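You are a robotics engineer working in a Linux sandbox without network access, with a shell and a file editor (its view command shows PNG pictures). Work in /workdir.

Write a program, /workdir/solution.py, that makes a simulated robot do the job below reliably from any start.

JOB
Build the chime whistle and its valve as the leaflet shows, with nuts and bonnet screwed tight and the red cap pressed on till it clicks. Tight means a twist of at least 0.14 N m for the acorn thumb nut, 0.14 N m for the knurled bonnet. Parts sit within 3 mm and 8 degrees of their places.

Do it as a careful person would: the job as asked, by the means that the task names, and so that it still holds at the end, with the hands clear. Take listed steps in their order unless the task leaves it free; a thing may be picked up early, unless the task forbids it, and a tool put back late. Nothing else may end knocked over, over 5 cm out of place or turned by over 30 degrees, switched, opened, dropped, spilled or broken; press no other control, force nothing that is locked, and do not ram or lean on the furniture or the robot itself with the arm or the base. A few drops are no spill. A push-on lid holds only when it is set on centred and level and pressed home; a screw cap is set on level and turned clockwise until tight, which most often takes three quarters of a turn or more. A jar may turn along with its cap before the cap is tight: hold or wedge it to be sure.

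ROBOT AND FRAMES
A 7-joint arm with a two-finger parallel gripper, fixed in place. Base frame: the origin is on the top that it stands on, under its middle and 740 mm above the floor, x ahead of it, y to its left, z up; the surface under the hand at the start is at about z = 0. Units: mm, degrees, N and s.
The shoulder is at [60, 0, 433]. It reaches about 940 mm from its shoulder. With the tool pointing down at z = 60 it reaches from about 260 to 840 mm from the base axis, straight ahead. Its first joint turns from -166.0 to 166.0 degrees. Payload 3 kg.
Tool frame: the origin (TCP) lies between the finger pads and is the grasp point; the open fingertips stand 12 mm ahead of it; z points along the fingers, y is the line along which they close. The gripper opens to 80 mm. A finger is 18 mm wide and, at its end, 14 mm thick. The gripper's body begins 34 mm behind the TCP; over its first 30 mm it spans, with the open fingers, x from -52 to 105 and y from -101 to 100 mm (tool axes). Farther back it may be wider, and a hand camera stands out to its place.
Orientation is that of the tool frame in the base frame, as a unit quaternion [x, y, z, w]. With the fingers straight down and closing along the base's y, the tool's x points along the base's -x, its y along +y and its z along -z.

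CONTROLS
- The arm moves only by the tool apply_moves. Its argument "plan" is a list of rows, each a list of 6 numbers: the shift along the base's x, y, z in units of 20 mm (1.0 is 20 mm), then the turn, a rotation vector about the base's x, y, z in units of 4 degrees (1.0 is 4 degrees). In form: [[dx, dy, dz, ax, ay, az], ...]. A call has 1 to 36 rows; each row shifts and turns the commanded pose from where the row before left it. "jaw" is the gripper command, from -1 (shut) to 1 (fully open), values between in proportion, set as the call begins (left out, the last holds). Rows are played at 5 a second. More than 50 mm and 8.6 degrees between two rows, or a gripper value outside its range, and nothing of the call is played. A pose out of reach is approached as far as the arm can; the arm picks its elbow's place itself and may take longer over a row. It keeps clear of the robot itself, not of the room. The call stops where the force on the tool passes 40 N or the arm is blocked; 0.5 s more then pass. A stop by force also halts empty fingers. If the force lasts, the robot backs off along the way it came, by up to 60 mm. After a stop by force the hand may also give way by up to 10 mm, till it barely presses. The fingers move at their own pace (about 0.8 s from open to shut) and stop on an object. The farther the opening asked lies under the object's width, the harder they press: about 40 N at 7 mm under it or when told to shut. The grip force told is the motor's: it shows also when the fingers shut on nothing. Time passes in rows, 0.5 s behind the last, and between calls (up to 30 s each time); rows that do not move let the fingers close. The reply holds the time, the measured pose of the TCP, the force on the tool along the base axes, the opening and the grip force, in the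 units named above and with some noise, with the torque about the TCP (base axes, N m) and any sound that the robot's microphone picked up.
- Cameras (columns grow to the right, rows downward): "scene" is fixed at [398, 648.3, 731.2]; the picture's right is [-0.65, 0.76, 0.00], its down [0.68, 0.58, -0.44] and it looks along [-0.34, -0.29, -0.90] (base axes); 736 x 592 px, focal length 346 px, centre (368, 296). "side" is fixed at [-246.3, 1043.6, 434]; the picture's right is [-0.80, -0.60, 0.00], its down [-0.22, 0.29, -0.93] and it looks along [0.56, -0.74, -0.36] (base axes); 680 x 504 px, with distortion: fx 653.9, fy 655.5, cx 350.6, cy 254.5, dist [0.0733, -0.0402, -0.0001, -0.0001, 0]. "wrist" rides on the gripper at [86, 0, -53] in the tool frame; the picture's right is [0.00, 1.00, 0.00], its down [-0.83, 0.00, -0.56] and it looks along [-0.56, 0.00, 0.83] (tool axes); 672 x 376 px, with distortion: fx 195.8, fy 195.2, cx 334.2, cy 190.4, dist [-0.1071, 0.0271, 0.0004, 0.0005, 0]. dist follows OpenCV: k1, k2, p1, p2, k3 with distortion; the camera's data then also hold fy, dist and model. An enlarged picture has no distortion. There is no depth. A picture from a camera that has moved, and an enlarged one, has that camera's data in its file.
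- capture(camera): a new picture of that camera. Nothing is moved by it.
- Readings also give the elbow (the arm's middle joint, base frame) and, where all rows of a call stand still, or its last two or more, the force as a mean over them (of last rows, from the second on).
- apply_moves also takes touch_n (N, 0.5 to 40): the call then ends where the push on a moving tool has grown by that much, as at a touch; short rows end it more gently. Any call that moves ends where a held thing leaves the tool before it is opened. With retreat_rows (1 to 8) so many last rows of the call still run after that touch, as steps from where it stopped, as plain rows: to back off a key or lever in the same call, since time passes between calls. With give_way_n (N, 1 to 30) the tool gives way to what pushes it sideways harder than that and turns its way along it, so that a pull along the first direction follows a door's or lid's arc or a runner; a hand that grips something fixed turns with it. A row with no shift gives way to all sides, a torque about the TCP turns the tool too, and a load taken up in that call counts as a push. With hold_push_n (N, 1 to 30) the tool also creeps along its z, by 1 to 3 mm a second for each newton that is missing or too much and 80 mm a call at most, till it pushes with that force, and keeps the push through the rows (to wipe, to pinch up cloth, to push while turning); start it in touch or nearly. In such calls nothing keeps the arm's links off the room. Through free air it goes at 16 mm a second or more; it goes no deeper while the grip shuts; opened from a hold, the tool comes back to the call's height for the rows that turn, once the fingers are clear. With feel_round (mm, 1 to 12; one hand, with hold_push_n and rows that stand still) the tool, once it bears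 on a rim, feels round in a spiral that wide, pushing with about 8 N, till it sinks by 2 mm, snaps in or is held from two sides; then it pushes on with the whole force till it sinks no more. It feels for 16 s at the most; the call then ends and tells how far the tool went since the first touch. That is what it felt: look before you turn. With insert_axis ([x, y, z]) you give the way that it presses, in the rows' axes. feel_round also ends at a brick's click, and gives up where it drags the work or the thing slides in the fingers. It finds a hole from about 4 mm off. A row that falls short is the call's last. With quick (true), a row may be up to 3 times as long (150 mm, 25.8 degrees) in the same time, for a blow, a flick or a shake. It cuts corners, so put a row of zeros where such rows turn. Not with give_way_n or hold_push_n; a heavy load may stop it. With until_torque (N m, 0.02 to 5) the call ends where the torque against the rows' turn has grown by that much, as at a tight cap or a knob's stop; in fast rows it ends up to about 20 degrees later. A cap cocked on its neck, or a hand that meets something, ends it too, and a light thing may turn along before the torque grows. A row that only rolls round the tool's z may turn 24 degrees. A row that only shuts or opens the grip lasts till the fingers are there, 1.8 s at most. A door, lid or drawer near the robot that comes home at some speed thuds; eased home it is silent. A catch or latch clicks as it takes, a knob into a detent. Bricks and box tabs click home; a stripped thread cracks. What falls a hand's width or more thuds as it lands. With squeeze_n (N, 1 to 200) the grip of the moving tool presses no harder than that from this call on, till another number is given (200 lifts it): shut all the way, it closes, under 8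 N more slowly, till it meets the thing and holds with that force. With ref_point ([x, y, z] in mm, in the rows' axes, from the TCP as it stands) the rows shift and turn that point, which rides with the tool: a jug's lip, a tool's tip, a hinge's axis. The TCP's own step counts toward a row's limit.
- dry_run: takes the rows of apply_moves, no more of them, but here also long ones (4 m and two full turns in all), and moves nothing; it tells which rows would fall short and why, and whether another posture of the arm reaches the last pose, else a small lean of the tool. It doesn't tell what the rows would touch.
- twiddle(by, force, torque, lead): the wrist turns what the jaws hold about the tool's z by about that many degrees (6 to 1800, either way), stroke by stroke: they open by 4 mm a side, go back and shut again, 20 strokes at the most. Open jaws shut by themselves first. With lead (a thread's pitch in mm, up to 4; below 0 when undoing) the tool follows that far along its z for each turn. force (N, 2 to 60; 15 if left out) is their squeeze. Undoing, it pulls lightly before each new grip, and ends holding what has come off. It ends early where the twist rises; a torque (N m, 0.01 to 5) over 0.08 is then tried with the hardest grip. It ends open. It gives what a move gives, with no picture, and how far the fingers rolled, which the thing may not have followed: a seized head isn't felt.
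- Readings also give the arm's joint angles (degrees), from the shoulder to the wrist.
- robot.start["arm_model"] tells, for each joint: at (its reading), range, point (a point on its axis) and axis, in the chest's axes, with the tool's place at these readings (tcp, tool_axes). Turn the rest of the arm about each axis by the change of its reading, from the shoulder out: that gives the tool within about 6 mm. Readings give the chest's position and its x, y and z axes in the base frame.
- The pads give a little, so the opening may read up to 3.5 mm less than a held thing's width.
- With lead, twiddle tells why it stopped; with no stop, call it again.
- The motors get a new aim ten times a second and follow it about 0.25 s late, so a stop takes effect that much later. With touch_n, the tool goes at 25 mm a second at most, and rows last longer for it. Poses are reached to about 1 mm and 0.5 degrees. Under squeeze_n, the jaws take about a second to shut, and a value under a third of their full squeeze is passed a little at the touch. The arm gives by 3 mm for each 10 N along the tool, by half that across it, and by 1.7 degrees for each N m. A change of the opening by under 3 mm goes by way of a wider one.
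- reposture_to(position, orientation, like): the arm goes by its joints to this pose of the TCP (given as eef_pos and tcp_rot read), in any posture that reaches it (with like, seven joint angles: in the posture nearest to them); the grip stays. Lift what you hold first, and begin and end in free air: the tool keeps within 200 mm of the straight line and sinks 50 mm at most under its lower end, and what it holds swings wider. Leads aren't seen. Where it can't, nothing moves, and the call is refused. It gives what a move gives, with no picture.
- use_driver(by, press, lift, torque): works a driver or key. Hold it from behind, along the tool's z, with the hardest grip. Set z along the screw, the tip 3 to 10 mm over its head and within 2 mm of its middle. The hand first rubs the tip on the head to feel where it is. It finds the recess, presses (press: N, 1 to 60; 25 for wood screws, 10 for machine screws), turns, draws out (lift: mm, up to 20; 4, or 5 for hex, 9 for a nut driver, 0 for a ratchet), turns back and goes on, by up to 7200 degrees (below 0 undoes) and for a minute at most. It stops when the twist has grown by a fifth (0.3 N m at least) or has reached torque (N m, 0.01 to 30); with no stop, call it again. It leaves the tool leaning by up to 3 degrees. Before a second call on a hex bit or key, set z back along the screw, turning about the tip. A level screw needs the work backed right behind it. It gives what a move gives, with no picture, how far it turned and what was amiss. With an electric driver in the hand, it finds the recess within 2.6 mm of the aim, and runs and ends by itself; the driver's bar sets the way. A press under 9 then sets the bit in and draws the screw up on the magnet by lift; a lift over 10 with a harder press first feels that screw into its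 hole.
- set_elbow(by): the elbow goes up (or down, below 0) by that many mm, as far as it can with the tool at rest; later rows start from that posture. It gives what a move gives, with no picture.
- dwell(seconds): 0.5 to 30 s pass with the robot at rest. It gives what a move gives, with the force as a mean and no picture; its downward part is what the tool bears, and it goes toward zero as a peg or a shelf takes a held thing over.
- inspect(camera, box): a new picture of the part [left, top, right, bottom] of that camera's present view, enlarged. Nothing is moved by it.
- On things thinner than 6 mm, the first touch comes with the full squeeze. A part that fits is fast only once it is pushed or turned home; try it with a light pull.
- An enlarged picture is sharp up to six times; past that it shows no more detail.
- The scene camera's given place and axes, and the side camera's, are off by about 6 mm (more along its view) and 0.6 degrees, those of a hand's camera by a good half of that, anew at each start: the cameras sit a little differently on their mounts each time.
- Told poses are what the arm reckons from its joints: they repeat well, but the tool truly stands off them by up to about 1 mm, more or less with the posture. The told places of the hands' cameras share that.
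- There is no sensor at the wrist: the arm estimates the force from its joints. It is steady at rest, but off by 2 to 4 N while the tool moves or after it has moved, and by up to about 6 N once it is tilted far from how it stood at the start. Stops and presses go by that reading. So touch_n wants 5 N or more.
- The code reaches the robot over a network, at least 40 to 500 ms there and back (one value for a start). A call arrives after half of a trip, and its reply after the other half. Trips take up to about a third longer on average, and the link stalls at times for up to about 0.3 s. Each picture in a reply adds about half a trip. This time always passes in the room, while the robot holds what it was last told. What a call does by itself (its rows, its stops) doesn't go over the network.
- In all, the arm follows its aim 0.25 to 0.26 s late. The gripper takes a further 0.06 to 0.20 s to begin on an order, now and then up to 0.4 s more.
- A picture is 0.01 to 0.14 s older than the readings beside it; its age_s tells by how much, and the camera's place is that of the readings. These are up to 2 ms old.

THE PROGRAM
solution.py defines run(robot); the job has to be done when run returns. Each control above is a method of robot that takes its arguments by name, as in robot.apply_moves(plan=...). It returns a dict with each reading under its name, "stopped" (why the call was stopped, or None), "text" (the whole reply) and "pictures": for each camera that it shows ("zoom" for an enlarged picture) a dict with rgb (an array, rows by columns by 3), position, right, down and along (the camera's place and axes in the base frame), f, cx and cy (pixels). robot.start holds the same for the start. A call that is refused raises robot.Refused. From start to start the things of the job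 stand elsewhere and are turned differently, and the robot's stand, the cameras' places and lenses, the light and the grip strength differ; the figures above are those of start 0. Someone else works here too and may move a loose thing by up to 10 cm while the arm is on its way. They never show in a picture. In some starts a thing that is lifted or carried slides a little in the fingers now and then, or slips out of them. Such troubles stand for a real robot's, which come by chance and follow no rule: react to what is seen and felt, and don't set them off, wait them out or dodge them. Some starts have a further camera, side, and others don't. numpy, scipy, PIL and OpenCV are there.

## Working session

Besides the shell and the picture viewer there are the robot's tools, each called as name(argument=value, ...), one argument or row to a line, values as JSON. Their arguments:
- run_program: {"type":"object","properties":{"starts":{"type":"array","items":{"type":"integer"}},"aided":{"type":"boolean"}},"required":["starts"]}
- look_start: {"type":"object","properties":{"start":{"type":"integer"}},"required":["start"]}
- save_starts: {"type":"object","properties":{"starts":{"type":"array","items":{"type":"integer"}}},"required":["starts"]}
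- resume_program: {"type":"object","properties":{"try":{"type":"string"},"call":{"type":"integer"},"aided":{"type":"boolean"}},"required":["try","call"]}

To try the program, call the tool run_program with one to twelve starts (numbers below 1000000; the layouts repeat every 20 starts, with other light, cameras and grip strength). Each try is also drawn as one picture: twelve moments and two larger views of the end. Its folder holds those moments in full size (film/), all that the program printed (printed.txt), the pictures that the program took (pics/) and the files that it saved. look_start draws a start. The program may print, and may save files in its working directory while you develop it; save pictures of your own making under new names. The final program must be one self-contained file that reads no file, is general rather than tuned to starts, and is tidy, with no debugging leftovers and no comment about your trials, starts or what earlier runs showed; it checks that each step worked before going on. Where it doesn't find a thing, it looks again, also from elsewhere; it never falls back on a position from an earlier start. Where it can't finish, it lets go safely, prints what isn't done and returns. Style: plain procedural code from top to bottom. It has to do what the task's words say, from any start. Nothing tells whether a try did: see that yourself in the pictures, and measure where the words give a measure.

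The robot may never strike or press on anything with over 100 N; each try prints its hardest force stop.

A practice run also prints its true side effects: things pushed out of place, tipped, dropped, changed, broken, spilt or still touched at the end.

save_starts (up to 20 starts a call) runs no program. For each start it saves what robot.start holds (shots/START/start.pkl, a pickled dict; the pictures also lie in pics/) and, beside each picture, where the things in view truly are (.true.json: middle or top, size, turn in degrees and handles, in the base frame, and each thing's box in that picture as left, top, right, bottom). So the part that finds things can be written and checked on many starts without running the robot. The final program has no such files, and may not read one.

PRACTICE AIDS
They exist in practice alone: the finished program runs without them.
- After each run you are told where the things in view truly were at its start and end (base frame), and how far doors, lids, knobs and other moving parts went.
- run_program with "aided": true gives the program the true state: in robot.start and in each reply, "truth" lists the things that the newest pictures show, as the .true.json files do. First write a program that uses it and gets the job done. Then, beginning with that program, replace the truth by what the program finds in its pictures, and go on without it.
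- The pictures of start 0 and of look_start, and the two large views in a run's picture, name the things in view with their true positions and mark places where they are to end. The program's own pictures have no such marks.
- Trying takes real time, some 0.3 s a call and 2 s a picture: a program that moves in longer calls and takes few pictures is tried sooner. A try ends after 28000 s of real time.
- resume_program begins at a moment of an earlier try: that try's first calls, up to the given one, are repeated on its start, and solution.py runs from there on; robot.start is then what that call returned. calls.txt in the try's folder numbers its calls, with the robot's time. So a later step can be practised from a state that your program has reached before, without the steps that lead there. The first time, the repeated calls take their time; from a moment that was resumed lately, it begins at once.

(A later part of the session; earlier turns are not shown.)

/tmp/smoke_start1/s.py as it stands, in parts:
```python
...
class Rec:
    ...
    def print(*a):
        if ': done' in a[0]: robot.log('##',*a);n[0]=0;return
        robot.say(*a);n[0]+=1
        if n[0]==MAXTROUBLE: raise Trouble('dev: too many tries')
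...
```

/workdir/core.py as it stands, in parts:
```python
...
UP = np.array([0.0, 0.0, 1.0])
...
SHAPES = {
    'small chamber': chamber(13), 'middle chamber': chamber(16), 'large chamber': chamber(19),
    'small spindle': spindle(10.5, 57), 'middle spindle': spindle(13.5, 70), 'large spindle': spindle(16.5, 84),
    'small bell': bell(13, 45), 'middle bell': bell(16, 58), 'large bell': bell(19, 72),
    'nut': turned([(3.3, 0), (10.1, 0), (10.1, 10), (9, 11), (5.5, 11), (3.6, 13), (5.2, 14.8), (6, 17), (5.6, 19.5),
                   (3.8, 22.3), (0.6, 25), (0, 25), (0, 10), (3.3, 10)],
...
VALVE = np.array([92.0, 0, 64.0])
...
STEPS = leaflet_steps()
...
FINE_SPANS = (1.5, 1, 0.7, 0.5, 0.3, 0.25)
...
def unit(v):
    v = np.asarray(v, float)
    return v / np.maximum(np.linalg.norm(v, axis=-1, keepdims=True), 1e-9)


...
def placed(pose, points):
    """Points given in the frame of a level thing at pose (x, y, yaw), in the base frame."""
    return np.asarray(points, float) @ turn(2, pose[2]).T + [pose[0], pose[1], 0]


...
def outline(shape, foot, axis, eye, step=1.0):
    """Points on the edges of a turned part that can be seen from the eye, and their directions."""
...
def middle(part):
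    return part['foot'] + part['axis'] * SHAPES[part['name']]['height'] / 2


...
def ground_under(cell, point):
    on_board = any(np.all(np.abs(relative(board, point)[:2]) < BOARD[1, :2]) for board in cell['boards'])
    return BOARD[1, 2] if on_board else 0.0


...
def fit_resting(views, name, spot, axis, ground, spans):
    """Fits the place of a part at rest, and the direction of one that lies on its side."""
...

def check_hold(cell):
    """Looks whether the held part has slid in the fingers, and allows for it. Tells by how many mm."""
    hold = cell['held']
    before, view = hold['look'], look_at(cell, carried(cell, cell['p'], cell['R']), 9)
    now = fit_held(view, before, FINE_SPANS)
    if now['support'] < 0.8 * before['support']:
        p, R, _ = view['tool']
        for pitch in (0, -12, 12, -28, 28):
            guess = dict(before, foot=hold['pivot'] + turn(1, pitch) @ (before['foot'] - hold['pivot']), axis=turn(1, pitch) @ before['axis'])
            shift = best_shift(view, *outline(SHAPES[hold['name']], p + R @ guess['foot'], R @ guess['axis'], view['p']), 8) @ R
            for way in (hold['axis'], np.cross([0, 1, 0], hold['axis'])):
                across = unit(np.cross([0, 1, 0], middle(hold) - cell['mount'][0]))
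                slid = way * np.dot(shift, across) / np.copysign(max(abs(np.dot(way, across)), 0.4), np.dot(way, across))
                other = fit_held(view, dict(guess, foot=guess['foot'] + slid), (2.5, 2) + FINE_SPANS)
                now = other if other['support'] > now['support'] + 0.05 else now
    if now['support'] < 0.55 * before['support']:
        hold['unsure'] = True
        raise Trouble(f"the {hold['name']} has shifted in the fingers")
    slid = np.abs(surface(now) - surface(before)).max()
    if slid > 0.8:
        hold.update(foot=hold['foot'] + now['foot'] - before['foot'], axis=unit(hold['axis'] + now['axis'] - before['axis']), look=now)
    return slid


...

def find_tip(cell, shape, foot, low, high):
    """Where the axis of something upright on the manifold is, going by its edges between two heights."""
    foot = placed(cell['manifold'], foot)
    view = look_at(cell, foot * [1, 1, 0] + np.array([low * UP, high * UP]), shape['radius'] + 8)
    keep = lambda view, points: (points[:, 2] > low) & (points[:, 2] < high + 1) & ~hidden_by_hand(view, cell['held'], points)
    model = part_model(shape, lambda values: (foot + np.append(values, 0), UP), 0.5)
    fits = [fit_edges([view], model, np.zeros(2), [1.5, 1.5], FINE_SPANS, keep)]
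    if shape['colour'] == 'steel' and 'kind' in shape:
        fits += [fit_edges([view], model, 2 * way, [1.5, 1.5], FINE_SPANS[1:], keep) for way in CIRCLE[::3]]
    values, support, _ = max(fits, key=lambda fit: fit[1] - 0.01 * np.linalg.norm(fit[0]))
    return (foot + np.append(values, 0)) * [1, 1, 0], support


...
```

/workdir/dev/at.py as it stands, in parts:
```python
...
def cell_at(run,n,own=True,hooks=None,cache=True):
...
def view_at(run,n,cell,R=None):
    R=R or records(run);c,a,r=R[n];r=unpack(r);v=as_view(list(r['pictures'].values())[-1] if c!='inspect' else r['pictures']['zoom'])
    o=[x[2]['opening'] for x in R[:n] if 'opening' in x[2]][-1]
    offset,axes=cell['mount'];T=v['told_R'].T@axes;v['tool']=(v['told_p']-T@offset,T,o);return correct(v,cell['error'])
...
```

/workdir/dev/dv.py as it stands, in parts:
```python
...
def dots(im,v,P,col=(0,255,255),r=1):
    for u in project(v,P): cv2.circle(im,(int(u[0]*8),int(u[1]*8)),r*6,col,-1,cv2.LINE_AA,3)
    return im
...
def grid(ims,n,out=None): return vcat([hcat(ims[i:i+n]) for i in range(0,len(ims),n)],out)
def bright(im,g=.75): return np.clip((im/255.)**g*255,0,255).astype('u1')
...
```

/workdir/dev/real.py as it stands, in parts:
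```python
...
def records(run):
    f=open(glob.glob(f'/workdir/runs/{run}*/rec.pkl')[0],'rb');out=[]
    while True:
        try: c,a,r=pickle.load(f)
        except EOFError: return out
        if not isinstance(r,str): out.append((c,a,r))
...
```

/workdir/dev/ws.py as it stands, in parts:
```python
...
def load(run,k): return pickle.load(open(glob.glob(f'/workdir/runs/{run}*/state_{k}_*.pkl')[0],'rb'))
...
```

View /tmp/a.png

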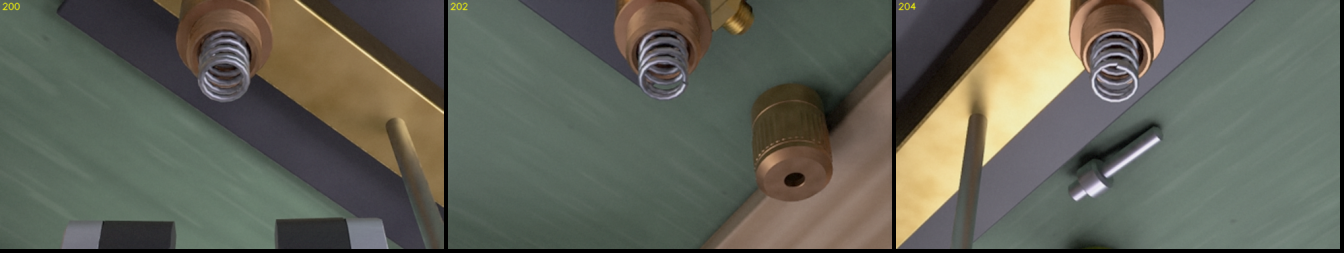

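```bash
cd /workdir && dev/py - <<'E'
from at import *
run='025_start111';R=records(run);ims=[]
for n in range(140,182):
    c,a,r=R[n]
    T=r.get('truth') or [];T=T['things'] if isinstance(T,dict) else T
    print(n,c,r.get('eef_pos'),r.get('opening'),[(t['name'][6:],t['centre'],t['tilt']) for t in T if 'valve' in t['name']])
    if c=='inspect':
        cell=cell_at(run,n);v=view_at(run,n,cell,R);im=bright(v['rgb']);cell=cell_at(run,n+1)
        if cell['held']:
            h=cell['held'];p,Rr,_=v['tool'];dots(im,v,outline(SHAPES[h['name']],p+Rr@h['foot'],Rr@h['axis'],v['p'])[0][::2],(255,0,255));print('    hold',h['foot'],h['axis'],'look',h['look']['foot'],h['look']['axis'],h['look']['support'],'mid',p+Rr@middle(h))
        dots(im,v,outline(SHAPES['spring'],placed(cell['manifold'],VALVE-20*UP),UP,v['p'])[0][::2])
        ims.append(txt(im,n))
grid([rs(i,.66) for i in ims],3,'/tmp/a.png')
E
```

```text
140 apply_moves [291.6, -141.4, 88.3] 11.2 [('spring', [293.0, -143.0, 80.0], 1), ('plunger', [108.0, -437.0, 22.0], 0)]
141 apply_moves [291.4, -141.0, 92.8] 11.1 [('spring', [293.0, -142.0, 84.0], 1), ('plunger', [108.0, -437.0, 22.0], 0)]
142 apply_moves [291.5, -140.8, 87.1] 11.1 [('spring', [293.0, -142.0, 79.0], 1), ('plunger', [108.0, -437.0, 22.0], 0)]
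143 apply_moves [292.5, -141.4, 93.3] 11.1 [('spring', [294.0, -143.0, 85.0], 1), ('plunger', [108.0, -437.0, 22.0], 0)]
144 apply_moves [292.7, -141.1, 87.4] 11.1 [('spring', [294.0, -143.0, 79.0], 1), ('plunger', [108.0, -437.0, 22.0], 0)]
145 apply_moves [293.3, -140.8, 92.9] 11.1 [('spring', [295.0, -142.0, 85.0], 1), ('plunger', [108.0, -437.0, 22.0], 0)]
146 apply_moves [292.8, -140.2, 86.2] 11.1 [('spring', [294.0, -141.0, 79.0], 2), ('plunger', [108.0, -437.0, 22.0], 0)]
147 apply_moves [292.6, -139.3, 93.1] 11.1 [('spring', [294.0, -141.0, 85.0], 2), ('plunger', [108.0, -437.0, 22.0], 0)]
148 apply_moves [292.2, -139.4, 85.2] 11.1 [('spring', [294.0, -141.0, 78.0], 2), ('plunger', [108.0, -437.0, 22.0], 0)]
149 apply_moves [291.3, -139.7, 92.7] 11.1 [('spring', [293.0, -141.0, 85.0], 2), ('plunger', [108.0, -437.0, 22.0], 0)]
150 apply_moves [291.7, -139.6, 79.4] 11.1 [('spring', [293.0, -141.0, 71.0], 2), ('plunger', [108.0, -437.0, 22.0], 0)]
151 apply_moves [291.7, -139.7, 79.4] 19.0 [('spring', [293.0, -141.0, 59.0], 0), ('plunger', [108.0, -437.0, 22.0], 0)]
152 apply_moves [292.1, -139.3, 98.8] 19.0 [('spring', [293.0, -141.0, 59.0], 0), ('plunger', [108.0, -437.0, 22.0], 0)]
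153 apply_moves [291.8, -139.7, 108.1] 19.0 [('spring', [293.0, -141.0, 59.0], 0), ('plunger', [108.0, -437.0, 22.0], 0)]
154 inspect None None [('spring', [293.0, -141.0, 59.0], 0), ('plunger', [108.0, -437.0, 22.0], 0)]
155 apply_moves [291.4, -140.0, 148.2] 19.0 [('spring', [293.0, -141.0, 59.0], 0), ('plunger', [108.0, -437.0, 22.0], 0)]
156 reposture_to [108.0, -435.7, 138.0] 19.0 [('spring', [293.0, -141.0, 59.0], 0), ('plunger', [108.0, -437.0, 22.0], 0)]
157 apply_moves [107.9, -435.7, 98.1] 22.1 [('spring', [293.0, -141.0, 59.0], 0), ('plunger', [108.0, -437.0, 22.0], 0)]
158 inspect None None [('spring', [293.0, -141.0, 59.0], 0), ('plunger', [108.0, -437.0, 22.0], 0)]
159 apply_moves [106.7, -439.5, 49.8] 22.1 [('spring', [293.0, -141.0, 59.0], 0), ('plunger', [108.0, -437.0, 22.0], 0)]
160 apply_moves [107.0, -439.4, 33.3] 22.1 [('spring', [293.0, -141.0, 59.0], 0), ('plunger', [108.0, -437.0, 22.0], 0)]
161 apply_moves [107.0, -439.3, 33.3] 5.2 [('spring', [293.0, -141.0, 59.0], 0), ('plunger', [108.0, -437.0, 22.0], 0)]
162 inspect None None [('spring', [293.0, -141.0, 59.0], 0), ('plunger', [108.0, -437.0, 22.0], 0)]
    hold [-5.63 -0.27 32.82] [ 0.17 -0.   -0.99] look [-6.51 -0.27 32.52] [ 0.18 -0.   -0.98] 0.4136874302177879 mid [ 106.81 -439.74   22.65]
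163 apply_moves [106.5, -439.1, 98.7] 5.2 [('spring', [293.0, -141.0, 59.0], 0), ('plunger', [107.0, -437.0, 87.0], 0)]
164 apply_moves [106.7, -439.1, 144.4] 5.2 [('spring', [293.0, -141.0, 59.0], 0), ('plunger', [107.0, -437.0, 133.0], 0)]
165 reposture_to [317.5, -155.3, 203.6] 5.2 [('spring', [293.0, -141.0, 59.0], 0), ('plunger', [315.0, -155.0, 192.0], 0)]
166 apply_moves [317.6, -156.0, 203.6] 5.2 [('spring', [293.0, -141.0, 59.0], 0), ('plunger', [315.0, -156.0, 192.0], 0)]
167 inspect None None [('spring', [293.0, -141.0, 59.0], 0), ('plunger', [315.0, -156.0, 192.0], 0)]
    hold [-5.63 -0.27 32.82] [ 0.17 -0.   -0.99] look [-6.51 -0.27 32.52] [ 0.18 -0.   -0.98] 0.4136874302177879 mid [ 317.37 -156.12  192.29]
168 apply_moves [291.9, -140.4, 130.2] 5.2 [('spring', [293.0, -141.0, 59.0], 0), ('plunger', [290.0, -140.0, 118.0], 0)]
169 inspect None None [('spring', [293.0, -141.0, 59.0], 0), ('plunger', [290.0, -140.0, 119.0], 0)]
    hold [-5.63 -0.27 32.82] [ 0.17 -0.   -0.99] look [-6.51 -0.27 32.52] [ 0.18 -0.   -0.98] 0.4136874302177879 mid [ 291.93 -140.68  119.16]
170 inspect None None [('spring', [293.0, -141.0, 59.0], 0), ('plunger', [290.0, -140.0, 119.0], 0)]
    hold [-5.63 -0.27 32.82] [ 0.17 -0.   -0.99] look [-6.51 -0.27 32.52] [ 0.18 -0.   -0.98] 0.4136874302177879 mid [ 291.94 -140.68  119.26]
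171 apply_moves [290.5, -141.0, 131.0] 5.2 [('spring', [293.0, -141.0, 59.0], 0), ('plunger', [288.0, -141.0, 119.0], 0)]
172 apply_moves [291.3, -141.4, 112.3] 5.2 [('spring', [293.0, -141.0, 59.0], 0), ('plunger', [289.0, -141.0, 100.0], 0)]
173 apply_moves [290.8, -140.9, 107.7] 5.2 [('spring', [293.0, -141.0, 59.0], 0), ('plunger', [288.0, -141.0, 96.0], 0)]
174 apply_moves [289.7, -140.8, 111.2] 5.2 [('spring', [293.0, -141.0, 59.0], 0), ('plunger', [288.0, -140.0, 100.0], 0)]
175 apply_moves [289.1, -140.4, 107.7] 5.2 [('spring', [293.0, -141.0, 59.0], 0), ('plunger', [287.0, -140.0, 96.0], 0)]
176 apply_moves [289.8, -140.3, 110.7] 5.2 [('spring', [294.0, -141.0, 59.0], 0), ('plunger', [288.0, -140.0, 99.0], 0)]
177 apply_moves [289.0, -141.0, 107.4] 5.2 [('spring', [294.0, -141.0, 59.0], 0), ('plunger', [287.0, -140.0, 96.0], 0)]
178 apply_moves [292.0, -141.3, 111.4] 5.2 [('spring', [294.0, -141.0, 59.0], 0), ('plunger', [290.0, -141.0, 100.0], 0)]
179 apply_moves [291.7, -141.3, 107.6] 5.2 [('spring', [294.0, -141.0, 59.0], 0), ('plunger', [289.0, -141.0, 96.0], 1)]
180 apply_moves [290.7, -141.5, 111.1] 5.2 [('spring', [294.0, -141.0, 59.0], 0), ('plunger', [289.0, -141.0, 100.0], 1)]
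181 apply_moves [290.3, -141.5, 107.6] 5.2 [('spring', [294.0, -141.0, 59.0], 0), ('plunger', [288.0, -141.0, 96.0], 1)]
```

View /tmp/a.png

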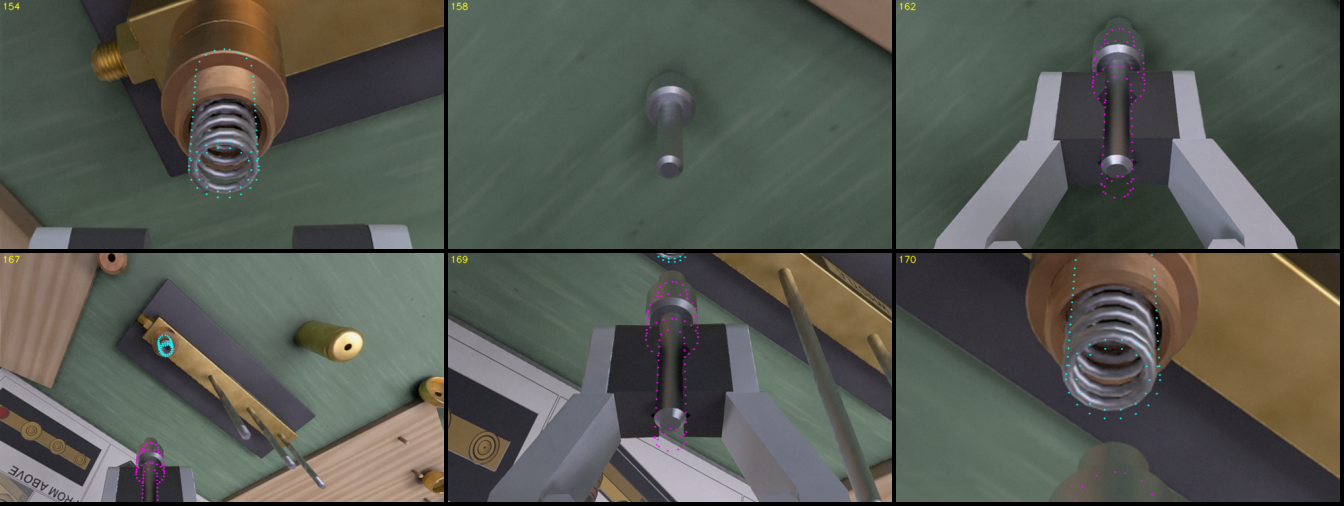

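```bash
cd /workdir && cat > dev/steel.py <<'E'
"""collect confirm / held / tip pictures of steel parts from recorded runs"""
from at import *
out=[]
for d in sorted(glob.glob('runs/02[0345]*')):
    run=os.path.basename(d)
    S=sorted((int(f[:-4].split('_')[-1]),int(f.split('_')[-2])) for f in glob.glob(f'{d}/state_*.pkl'))
    for (n,k),(n2,_) in zip(S,S[1:]+[(10**6,0)]):
        if k not in (12,13,14,15): continue
        def hooks(m,rb):
            la=m.look_at
            def look(cell,points,pad):
                v=la(cell,points,pad);f=sys._getframe(1);who=f.f_code.co_name
                if who in('confirm','take','check_hold','find_tip'):
                    T=rb.truth or [];T=T['things'] if isinstance(T,dict) else T
                    L=f.f_locals
                    out.append(dict(run=run,n=rb.n,k=k,who=who,view={q:x for q,x in v.items()},part=L.get('part'),hold=dict(L.get('hold') or cell['held'] or {}),cell={q:cell[q] for q in('manifold','boards','mount','error','green')},tip=(L.get('foot'),L.get('low'),L.get('high')),truth=[t for t in T if 'valve' in t['name'] or 'bonnet' in t['name'] or 'cap' in t['name']]))
                return v
            m.look_at=look
        try: cell_at(run,n2-1,hooks=hooks)
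        except Exception as e: print(run,k,repr(e))
    print(run,len(out),flush=True)
pickle.dump(out,open('/tmp/steel.pkl','wb'))
E
dev/py dev/steel.py 2>&1 | grep -v "^plunger\|^spring\|^bonnet\|^red"
```

```text
DIVERGED 204 inspect apply_moves
DIVERGED 255 inspect apply_moves
DIVERGED 325 reposture_to apply_moves
020_start12 0
020_start20 0
DIVERGED 205 inspect apply_moves
020_start21 0
DIVERGED 215 reposture_to apply_moves
020_start31 0
023_start100 16
023_start101 32
023_start111 32
023_start113 32
DIVERGED 725 apply_moves inspect
024_start100 50
DIVERGED 730 apply_moves inspect
024_start102 66
024_start108 66
DIVERGED 751 apply_moves inspect
024_start111 85
025_start102 85
DIVERGED 292 apply_moves reposture_to
025_start108 85
025_start111 99
025_start120 99
```

```bash
cd /workdir && cat > dev/steel2.py <<'E'
from at import *
D=pickle.load(open('/tmp/steel.pkl','rb'));ims=[]
for d in D:
    v=d['view'];name=(d['part'] or d['hold'] or {}).get('name')
    if d['who']=='confirm' and name in('plunger','spring'):
        p=d['part'];g=ground_under(d['cell'],middle(p));f=unit((middle(p)-v['p'])*[1,1,0]);s=np.cross(UP,f)
        T=[t for t in d['truth'] if name in t['name']]
        out=[]
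        for o in np.arange(-6,6.1,1.5):
            q,sup=fit_resting([v],name,middle(p)*[1,1,0]+o*f,p['axis'],g,FINE_SPANS[1:5]);out.append((round(float((middle(q)-middle(p))@f),1),round(float(sup),2),q))
        q0,s0=max((fit_resting([v],name,middle(p)*[1,1,0],p['axis'],g,sp) for sp in ((3, 2) + FINE_SPANS[:5], FINE_SPANS[1:5])),key=lambda x:x[1])
        b=max(out,key=lambda o:o[1])
        print(d['run'],d['n'],name,'L'*int(p['axis'][2]<.9),'truth',T and round((T[0]['centre']-middle(p))@f,1),'now',round((middle(q0)-middle(p))@f,1),round(s0,2),[o[:2] for o in out])
        ims.append(txt(dots(bright(v['rgb']),v,outline(SHAPES[name],b[2]['foot'],b[2]['axis'],v['p'])[0],(255,0,255))[:,170:500],(d['run'][2:],d['n'])))
grid(ims,4,'/tmp/a.png')
E
dev/py dev/steel2.py
```

```text
023_start100 446 spring  truth [] now -1.9 0.78 [(-4.9, 0.61), (-4.5, 0.64), (-2.0, 0.78), (-1.9, 0.78), (-1.9, 0.78), (1.1, 0.61), (4.1, 0.48), (5.4, 0.49), (6.9, 0.44)]
023_start100 474 plunger L truth [] now -0.3 0.57 [(-4.4, 0.39), (-3.5, 0.41), (-3.1, 0.43), (-0.6, 0.55), (-0.5, 0.46), (0.5, 0.44), (1.2, 0.45), (2.7, 0.38), (5.0, 0.33)]
023_start101 536 spring  truth [] now -0.3 0.73 [(-6.2, 0.52), (-2.7, 0.62), (-1.1, 0.68), (-0.4, 0.73), (-0.4, 0.73), (1.0, 0.65), (4.1, 0.68), (5.3, 0.7), (5.8, 0.71)]
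023_start101 559 plunger  truth [] now -0.7 0.7 [(-5.5, 0.28), (-5.1, 0.3), (-2.5, 0.29), (-1.6, 0.31), (-0.5, 0.33), (1.3, 0.3), (2.5, 0.31), (4.4, 0.31), (5.8, 0.31)]
024_start100 561 spring  truth 0.8 now -0.5 0.8 [(-5.0, 0.5), (-3.0, 0.63), (-1.8, 0.69), (-0.6, 0.79), (-0.5, 0.8), (-0.4, 0.81), (1.4, 0.7), (4.3, 0.54), (6.8, 0.48)]
024_start100 585 plunger L truth -0.1 now -1.0 0.48 [(-4.8, 0.44), (-4.4, 0.44), (-1.1, 0.49), (-1.0, 0.49), (-0.8, 0.48), (-0.3, 0.44), (2.7, 0.37), (4.0, 0.39), (5.2, 0.32)]
024_start102 611 spring  truth 1.1 now 0.5 0.76 [(-5.4, 0.56), (-4.2, 0.57), (-3.0, 0.61), (-0.9, 0.64), (0.5, 0.76), (0.7, 0.8), (1.0, 0.73), (5.3, 0.57), (6.2, 0.54)]
024_start102 636 plunger  truth 1.0 now -0.0 0.57 [(-5.7, 0.35), (-4.8, 0.36), (-1.3, 0.58), (-0.3, 0.56), (-0.0, 0.57), (0.3, 0.57), (3.7, 0.41), (4.1, 0.41), (6.5, 0.36)]
024_start111 627 spring  truth -2.4 now -1.9 0.75 [(-5.3, 0.57), (-2.9, 0.66), (-2.1, 0.73), (-2.0, 0.75), (-1.9, 0.73), (1.7, 0.54), (3.8, 0.51), (5.5, 0.48), (6.7, 0.45)]
024_start111 652 plunger  truth -1.0 now -1.4 0.72 [(-5.9, 0.46), (-4.8, 0.45), (-1.6, 0.71), (-1.5, 0.71), (-1.4, 0.72), (-1.1, 0.7), (2.9, 0.47), (5.0, 0.42), (5.3, 0.42)]
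025_start111 123 spring  truth 2.7 now -0.1 0.73 [(-5.2, 0.44), (-3.9, 0.53), (-2.3, 0.55), (-0.5, 0.66), (-0.1, 0.73), (0.3, 0.71), (2.2, 0.66), (4.7, 0.56), (6.5, 0.5)]
025_start111 158 plunger  truth 1.3 now -0.3 0.66 [(-4.4, 0.42), (-3.8, 0.48), (-3.7, 0.49), (-0.3, 0.65), (-0.3, 0.66), (-0.2, 0.66), (3.5, 0.49), (4.2, 0.42), (5.6, 0.4)]
```

View /tmp/a.png

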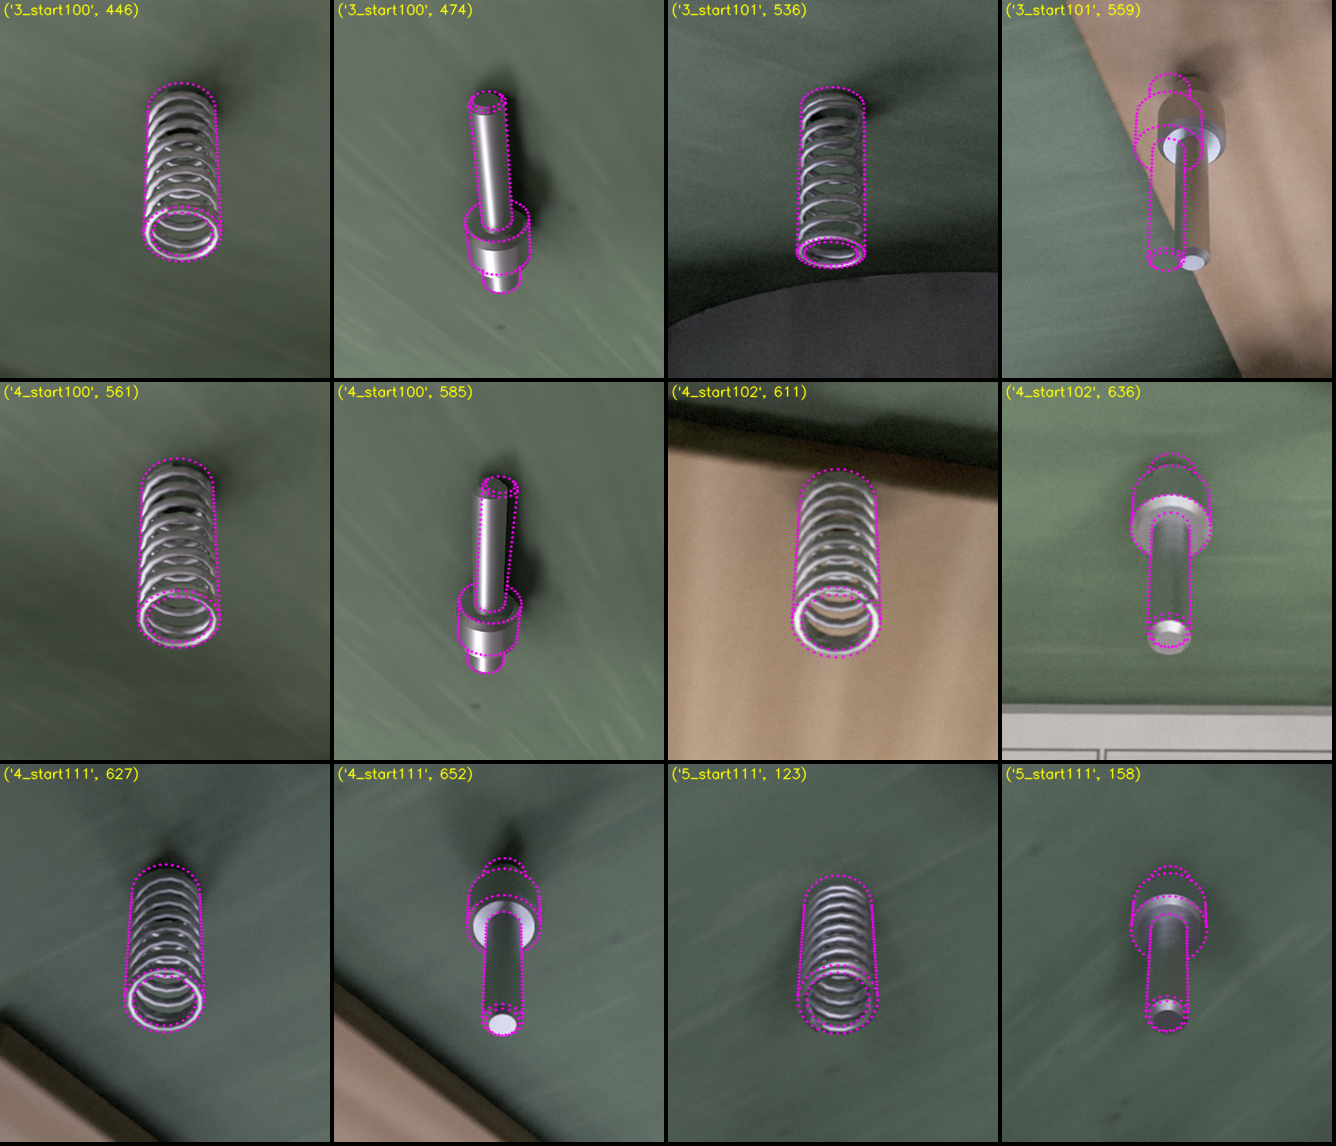

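```bash
cd /workdir && dev/py - <<'E'
from at import *
import collections
for d in sorted(glob.glob('runs/02[345]*')):
    run=os.path.basename(d);R=records(run)
    S=sorted((int(f[:-4].split('_')[-1]),int(f.split('_')[-2])) for f in glob.glob(f'{d}/state_*.pkl'))
    first=[]
    for (n,k),(n2,_) in zip(S,S[1:]+[(len(R),0)]):
        A=[]
        for i in range(n+1,min(n2+1,len(R))):
            c,a,r=R[i]
            if c=='apply_moves' and a.get('touch_n') in (12,18) and abs(np.sum(a['plan'],0)[2])>.2 and R[i-1][1].get('touch_n') is None:
                A.append((i,np.array(R[i-1][2]['eef_pos']),np.array(r['eef_pos']),np.array(r['force'])))
        if len(A)==1: first.append(k)
        if len(A)>1:
            print(run,STEPS[k]['title'],len(A))
            for i,b,e,f in A[:7]: print('    ',i,'to final',(A[-1][1]-b)[:2].round(1),'pushed',(e-b).round(1),'force',f)
    print(run,'first time:',first)
E
```

```text
023_start100 middle bell 2
     253 to final [1.5 0.3] pushed [ 0.2 -0.2 -5.6] force [ 0.6 -2.5  1.7]
     255 to final [0. 0.] pushed [ -0.5  -0.3 -14.5] force [-1.9 -1.3 -0.6]
023_start100 plunger 3
     492 to final [1.2 1.1] pushed [ 0.4  0.7 -3.2] force [-0.4 -2.4  2.4]
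     494 to final [0.6 0.8] pushed [ 0.5  0.6 -3.4] force [-0.2 -3.   0. ]
     496 to final [0. 0.] pushed [  0.3  -0.1 -10.8] force [ 0.5 -2.9  2. ]
023_start100 first time: [0, 1, 2, 3, 4, 5, 6, 8, 9, 10, 11, 12, 14, 15]
023_start101 first time: [0, 1, 2, 3, 4, 5, 6, 7, 8, 9, 10, 11, 12, 13, 14, 15]
023_start111 first time: [0, 1, 2, 3, 4, 5, 6, 7, 8, 9, 10, 11]
023_start113 first time: [0, 1, 2, 3, 4, 5, 6, 7, 8, 9]
024_start100 middle bell 2
     255 to final [ 0.6 -0.4] pushed [ 0.7 -0.8 -5.3] force [-0.9 -1.6  2.7]
     257 to final [0. 0.] pushed [ -0.3  -0.8 -14.4] force [-0.1 -1.7  0.9]
024_start100 plunger 16
     601 to final [ 0.  -0.5] pushed [-0.4 -0.1 -3. ] force [ 0.  -2.6  1.2]
     603 to final [ 0.8 -0.3] pushed [ 0.  -0.1 -2.7] force [ 3.  -1.8  1.6]
     605 to final [-1.4 -0.2] pushed [ 0.5  0.2 -3.5] force [ 0.4 -1.  -0.4]
     607 to final [-0.5 -1.1] pushed [ 0.7  0.4 -3.4] force [ 1.7 -1.9  0.3]
     609 to final [-1.  -1.4] pushed [ 0.6  0.3 -4.1] force [ 0.7 -1.8  1.6]
     611 to final [-2.8 -1.7] pushed [ 0.3  1.  -5.7] force [ 0.  -3.   1.5]
     613 to final [ 0.6 -0.9] pushed [ 1.2  0.1 -3.9] force [ 0.1 -2.2  2.2]
024_start100 first time: [0, 1, 2, 3, 4, 5, 6, 8, 9, 10, 11, 12, 14, 15]
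024_start102 first time: [0, 1, 2, 3, 4, 5, 6, 7, 8, 9, 10, 11, 12, 13, 14, 15]
024_start108 first time: [0, 1]
024_start111 first time: [0, 1, 2, 3, 4, 5, 6, 7, 8, 9, 10, 11, 12, 13, 14, 15]
025_start102 first time: [0, 3, 6, 9]
025_start108 first time: []
025_start111 spring 7
     138 to final [-0.1  1.9] pushed [ 0.3 -0.6 -3.9] force [-0.3  0.7  1.5]
     140 to final [-0.4  2.3] pushed [-0.1  0.6 -4.5] force [ 0.4 -0.3  1.2]
     142 to final [-0.1  1.3] pushed [ 0.1  0.2 -5.7] force [0.7 2.4 1.7]
     144 to final [-1.2  1.7] pushed [ 0.2  0.3 -5.9] force [0.3 0.5 1.5]
     146 to final [-2.   1.1] pushed [-0.5  0.6 -6.7] force [-0.3  0.2  2.6]
     148 to final [-1.3 -0.4] pushed [-0.4 -0.1 -7.9] force [-0.8  0.7  0.6]
     150 to final [0. 0.] pushed [  0.4   0.1 -13.3] force [-0.9  1.2  2.8]
025_start111 plunger 12
     173 to final [-2.9  1.4] pushed [-0.5  0.5 -4.6] force [1.2 1.5 1.1]
     175 to final [-1.3  0.8] pushed [-0.6  0.4 -3.5] force [0.1 0.9 0.9]
     177 to final [-1.4  0.3] pushed [-0.8 -0.7 -3.3] force [-0.1  1.5  2.2]
     179 to final [-3.6  1.3] pushed [-0.3  0.  -3.8] force [0.1 1.7 1.5]
     181 to final [-2.3  1.5] pushed [-0.4  0.  -3.5] force [-0.5  1.4  1.6]
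     183 to final [-1.8  1.6] pushed [-0.8  0.2 -3.9] force [1.3 1.1 2. ]
     185 to final [-3.5  0.1] pushed [-0.8 -0.1 -3.3] force [0.4 1.1 1.3]
025_start111 first time: []
025_start120 first time: [0, 3]
```

```bash
cd /workdir && dev/py - <<'E'
from at import *
run='024_start100';R=records(run);ims=[]
for n in list(range(586,612))+list(range(626,642)):
    c,a,r=R[n]
    T=r.get('truth') or [];T=T['things'] if isinstance(T,dict) else T
    print(n,c[:5],r.get('eef_pos'),r.get('opening'),[(t['name'][6:9],t['centre'],t['tilt']) for t in T if 'valve' in t['name']])
    if c=='inspect':
        cell=cell_at(run,n);v=view_at(run,n,cell,R);im=bright(v['rgb']);cell=cell_at(run,n+1)
        if cell['held']:
            h=cell['held'];p,Rr,_=v['tool'];dots(im,v,outline(SHAPES[h['name']],p+Rr@h['foot'],Rr@h['axis'],v['p'])[0][::2],(255,0,255));print('    hold',h['foot'],h['axis'],'look',h['look']['foot'],h['look']['axis'],round(h['look']['support'],2),'mid',p+Rr@middle(h))
        dots(im,v,outline(SHAPES['spring'],placed(cell['manifold'],VALVE-20*UP),UP,v['p'])[0][::2])
        ims.append(txt(im,n))
print(placed(cell['manifold'],VALVE))
grid([rs(i,.66) for i in ims],3,'/tmp/a.png')
E
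```

```text
586 apply [519.7, -132.8, 31.9] 20.2 [('spr', [365.0, 210.0, 59.0], 0), ('plu', [524.0, -125.0, 6.0], 97)]
587 apply [519.9, -132.4, 16.5] 20.2 [('spr', [365.0, 210.0, 59.0], 0), ('plu', [524.0, -125.0, 6.0], 97)]
588 apply [519.9, -132.4, 16.4] 11.9 [('spr', [365.0, 210.0, 59.0], 0), ('plu', [524.0, -125.0, 6.0], 96)]
589 inspe None None [('spr', [365.0, 210.0, 59.0], 0), ('plu', [524.0, -125.0, 6.0], 96)]
    hold [-7.56  0.05 12.93] [ 0.95 -0.   -0.31] look [-7.56  0.07 13.04] [ 0.95 -0.   -0.31] 0.67 mid [ 524.53 -123.99    5.94]
590 apply [519.5, -132.6, 81.1] 11.9 [('spr', [365.0, 210.0, 59.0], 0), ('plu', [524.0, -125.0, 70.0], 96)]
591 apply [519.0, -132.4, 196.9] 11.9 [('spr', [365.0, 210.0, 59.0], 0), ('plu', [524.0, -125.0, 186.0], 96)]
592 repos [383.4, 64.7, 148.0] 11.9 [('spr', [365.0, 210.0, 59.0], 0), ('plu', [389.0, 78.0, 149.0], 47)]
593 repos [377.9, 170.3, 249.8] 11.9 [('spr', [365.0, 210.0, 59.0], 0), ('plu', [382.0, 179.0, 260.0], 1)]
594 apply [364.2, 163.1, 209.7] 11.9 [('spr', [365.0, 210.0, 59.0], 0), ('plu', [368.0, 172.0, 220.0], 1)]
595 inspe None None [('spr', [365.0, 210.0, 59.0], 0), ('plu', [368.0, 172.0, 220.0], 1)]
    hold [-7.56  0.05 12.93] [ 0.95 -0.   -0.31] look [-7.56  0.07 13.04] [ 0.95 -0.   -0.31] 0.67 mid [368.04 172.81 220.59]
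596 apply [330.1, 145.1, 115.1] 11.9 [('spr', [365.0, 210.0, 59.0], 0), ('plu', [334.0, 154.0, 126.0], 1)]
597 inspe None None [('spr', [365.0, 210.0, 59.0], 0), ('plu', [334.0, 154.0, 126.0], 1)]
    hold [-7.56  0.05 12.93] [ 0.95 -0.   -0.31] look [-7.56  0.07 13.04] [ 0.95 -0.   -0.31] 0.67 mid [333.9  154.85 125.99]
598 inspe None None [('spr', [365.0, 210.0, 59.0], 0), ('plu', [334.0, 154.0, 126.0], 1)]
    hold [-7.56  0.05 12.93] [ 0.95 -0.   -0.31] look [-7.56  0.07 13.04] [ 0.95 -0.   -0.31] 0.67 mid [333.9  154.85 125.99]
599 apply [359.8, 203.0, 115.2] 11.9 [('spr', [365.0, 210.0, 59.0], 0), ('plu', [364.0, 212.0, 126.0], 1)]
600 apply [360.0, 203.2, 89.0] 11.9 [('spr', [365.0, 210.0, 59.0], 0), ('plu', [364.0, 212.0, 100.0], 1)]
601 apply [359.6, 203.1, 86.0] 11.9 [('spr', [365.0, 210.0, 59.0], 0), ('plu', [364.0, 212.0, 97.0], 1)]
602 apply [359.2, 203.0, 88.6] 11.9 [('spr', [365.0, 210.0, 59.0], 0), ('plu', [363.0, 212.0, 99.0], 1)]
603 apply [359.2, 202.9, 85.9] 11.9 [('spr', [365.0, 211.0, 59.0], 0), ('plu', [364.0, 212.0, 96.0], 1)]
604 apply [361.4, 202.9, 89.1] 11.9 [('spr', [365.0, 211.0, 59.0], 0), ('plu', [366.0, 212.0, 100.0], 1)]
605 apply [361.9, 203.1, 85.6] 11.9 [('spr', [365.0, 210.0, 59.0], 1), ('plu', [366.0, 212.0, 96.0], 1)]
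606 apply [360.5, 203.8, 89.0] 11.9 [('spr', [365.0, 210.0, 59.0], 0), ('plu', [365.0, 213.0, 99.0], 1)]
607 apply [361.2, 204.2, 85.6] 11.9 [('spr', [365.0, 210.0, 59.0], 0), ('plu', [365.0, 213.0, 96.0], 1)]
608 apply [361.0, 204.1, 89.1] 11.9 [('spr', [365.0, 210.0, 59.0], 0), ('plu', [365.0, 213.0, 100.0], 1)]
609 apply [361.6, 204.4, 85.0] 11.9 [('spr', [365.0, 210.0, 59.0], 0), ('plu', [366.0, 213.0, 97.0], 5)]
610 apply [362.8, 204.4, 89.3] 11.9 [('spr', [365.0, 210.0, 59.0], 0), ('plu', [367.0, 213.0, 101.0], 5)]
611 apply [363.1, 205.4, 83.6] 11.9 [('spr', [365.0, 210.0, 59.0], 1), ('plu', [367.0, 214.0, 98.0], 9)]
626 apply [362.4, 202.5, 89.1] 11.9 [('spr', [366.0, 210.0, 59.0], 0), ('plu', [367.0, 211.0, 103.0], 9)]
627 apply [362.9, 203.0, 85.1] 11.9 [('spr', [365.0, 210.0, 59.0], 3), ('plu', [367.0, 211.0, 99.0], 9)]
628 apply [362.4, 202.3, 105.8] 11.9 [('spr', [365.0, 210.0, 59.0], 0), ('plu', [367.0, 211.0, 120.0], 9)]
629 apply [362.6, 202.3, 209.8] 11.9 [('spr', [365.0, 210.0, 59.0], 0), ('plu', [367.0, 211.0, 224.0], 9)]
630 apply [364.1, 163.4, 209.5] 11.9 [('spr', [365.0, 210.0, 59.0], 0), ('plu', [368.0, 172.0, 223.0], 9)]
631 inspe None None [('spr', [365.0, 210.0, 59.0], 0), ('plu', [368.0, 172.0, 223.0], 9)]
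plunger: the plunger does not go on
plunger: the plunger does not go on
    hold [-7.56  0.05 12.93] [ 0.95 -0.   -0.31] look [-7.56  0.07 13.04] [ 0.95 -0.   -0.31] 0.67 mid [367.74 173.21 220.64]
632 apply [330.1, 145.5, 115.9] 11.9 [('spr', [365.0, 210.0, 59.0], 0), ('plu', [334.0, 154.0, 130.0], 9)]
633 inspe None None [('spr', [365.0, 210.0, 59.0], 0), ('plu', [334.0, 154.0, 130.0], 9)]
plunger: the plunger does not go on
plunger: the plunger does not go on
    hold [-8.01  0.4  13.73] [ 0.94 -0.   -0.34] look [-8.01  0.43 13.84] [ 0.94 -0.   -0.35] 0.58 mid [334.08 154.8  126.15]
634 inspe None None [('spr', [365.0, 210.0, 59.0], 0), ('plu', [334.0, 154.0, 130.0], 9)]
plunger: the plunger does not go on
    hold [-8.01  0.4  13.73] [ 0.94 -0.   -0.34] look [-8.01  0.43 13.84] [ 0.94 -0.   -0.35] 0.58 mid [334.09 154.81 126.15]
635 apply [359.0, 203.2, 116.2] 11.9 [('spr', [365.0, 210.0, 59.0], 0), ('plu', [364.0, 212.0, 130.0], 7)]
636 apply [359.4, 203.2, 90.1] 11.9 [('spr', [365.0, 210.0, 59.0], 0), ('plu', [364.0, 212.0, 104.0], 7)]
637 apply [360.1, 202.9, 86.1] 11.9 [('spr', [365.0, 210.0, 59.0], 0), ('plu', [365.0, 211.0, 100.0], 7)]
638 apply [360.0, 202.7, 89.5] 11.9 [('spr', [365.0, 210.0, 59.0], 0), ('plu', [364.0, 211.0, 103.0], 7)]
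639 apply [360.8, 202.5, 81.2] 11.9 [('spr', [365.0, 211.0, 59.0], 3), ('plu', [365.0, 210.0, 95.0], 11)]
640 apply [360.5, 201.2, 77.6] 11.9 [('spr', [365.0, 211.0, 59.0], 5), ('plu', [365.0, 209.0, 92.0], 9)]
641 apply [360.7, 201.2, 77.4] 20.9 [('spr', [365.0, 211.0, 59.0], 0), ('plu', [365.0, 210.0, 88.0], 0)]
[364.88 211.68  64.  ]
```

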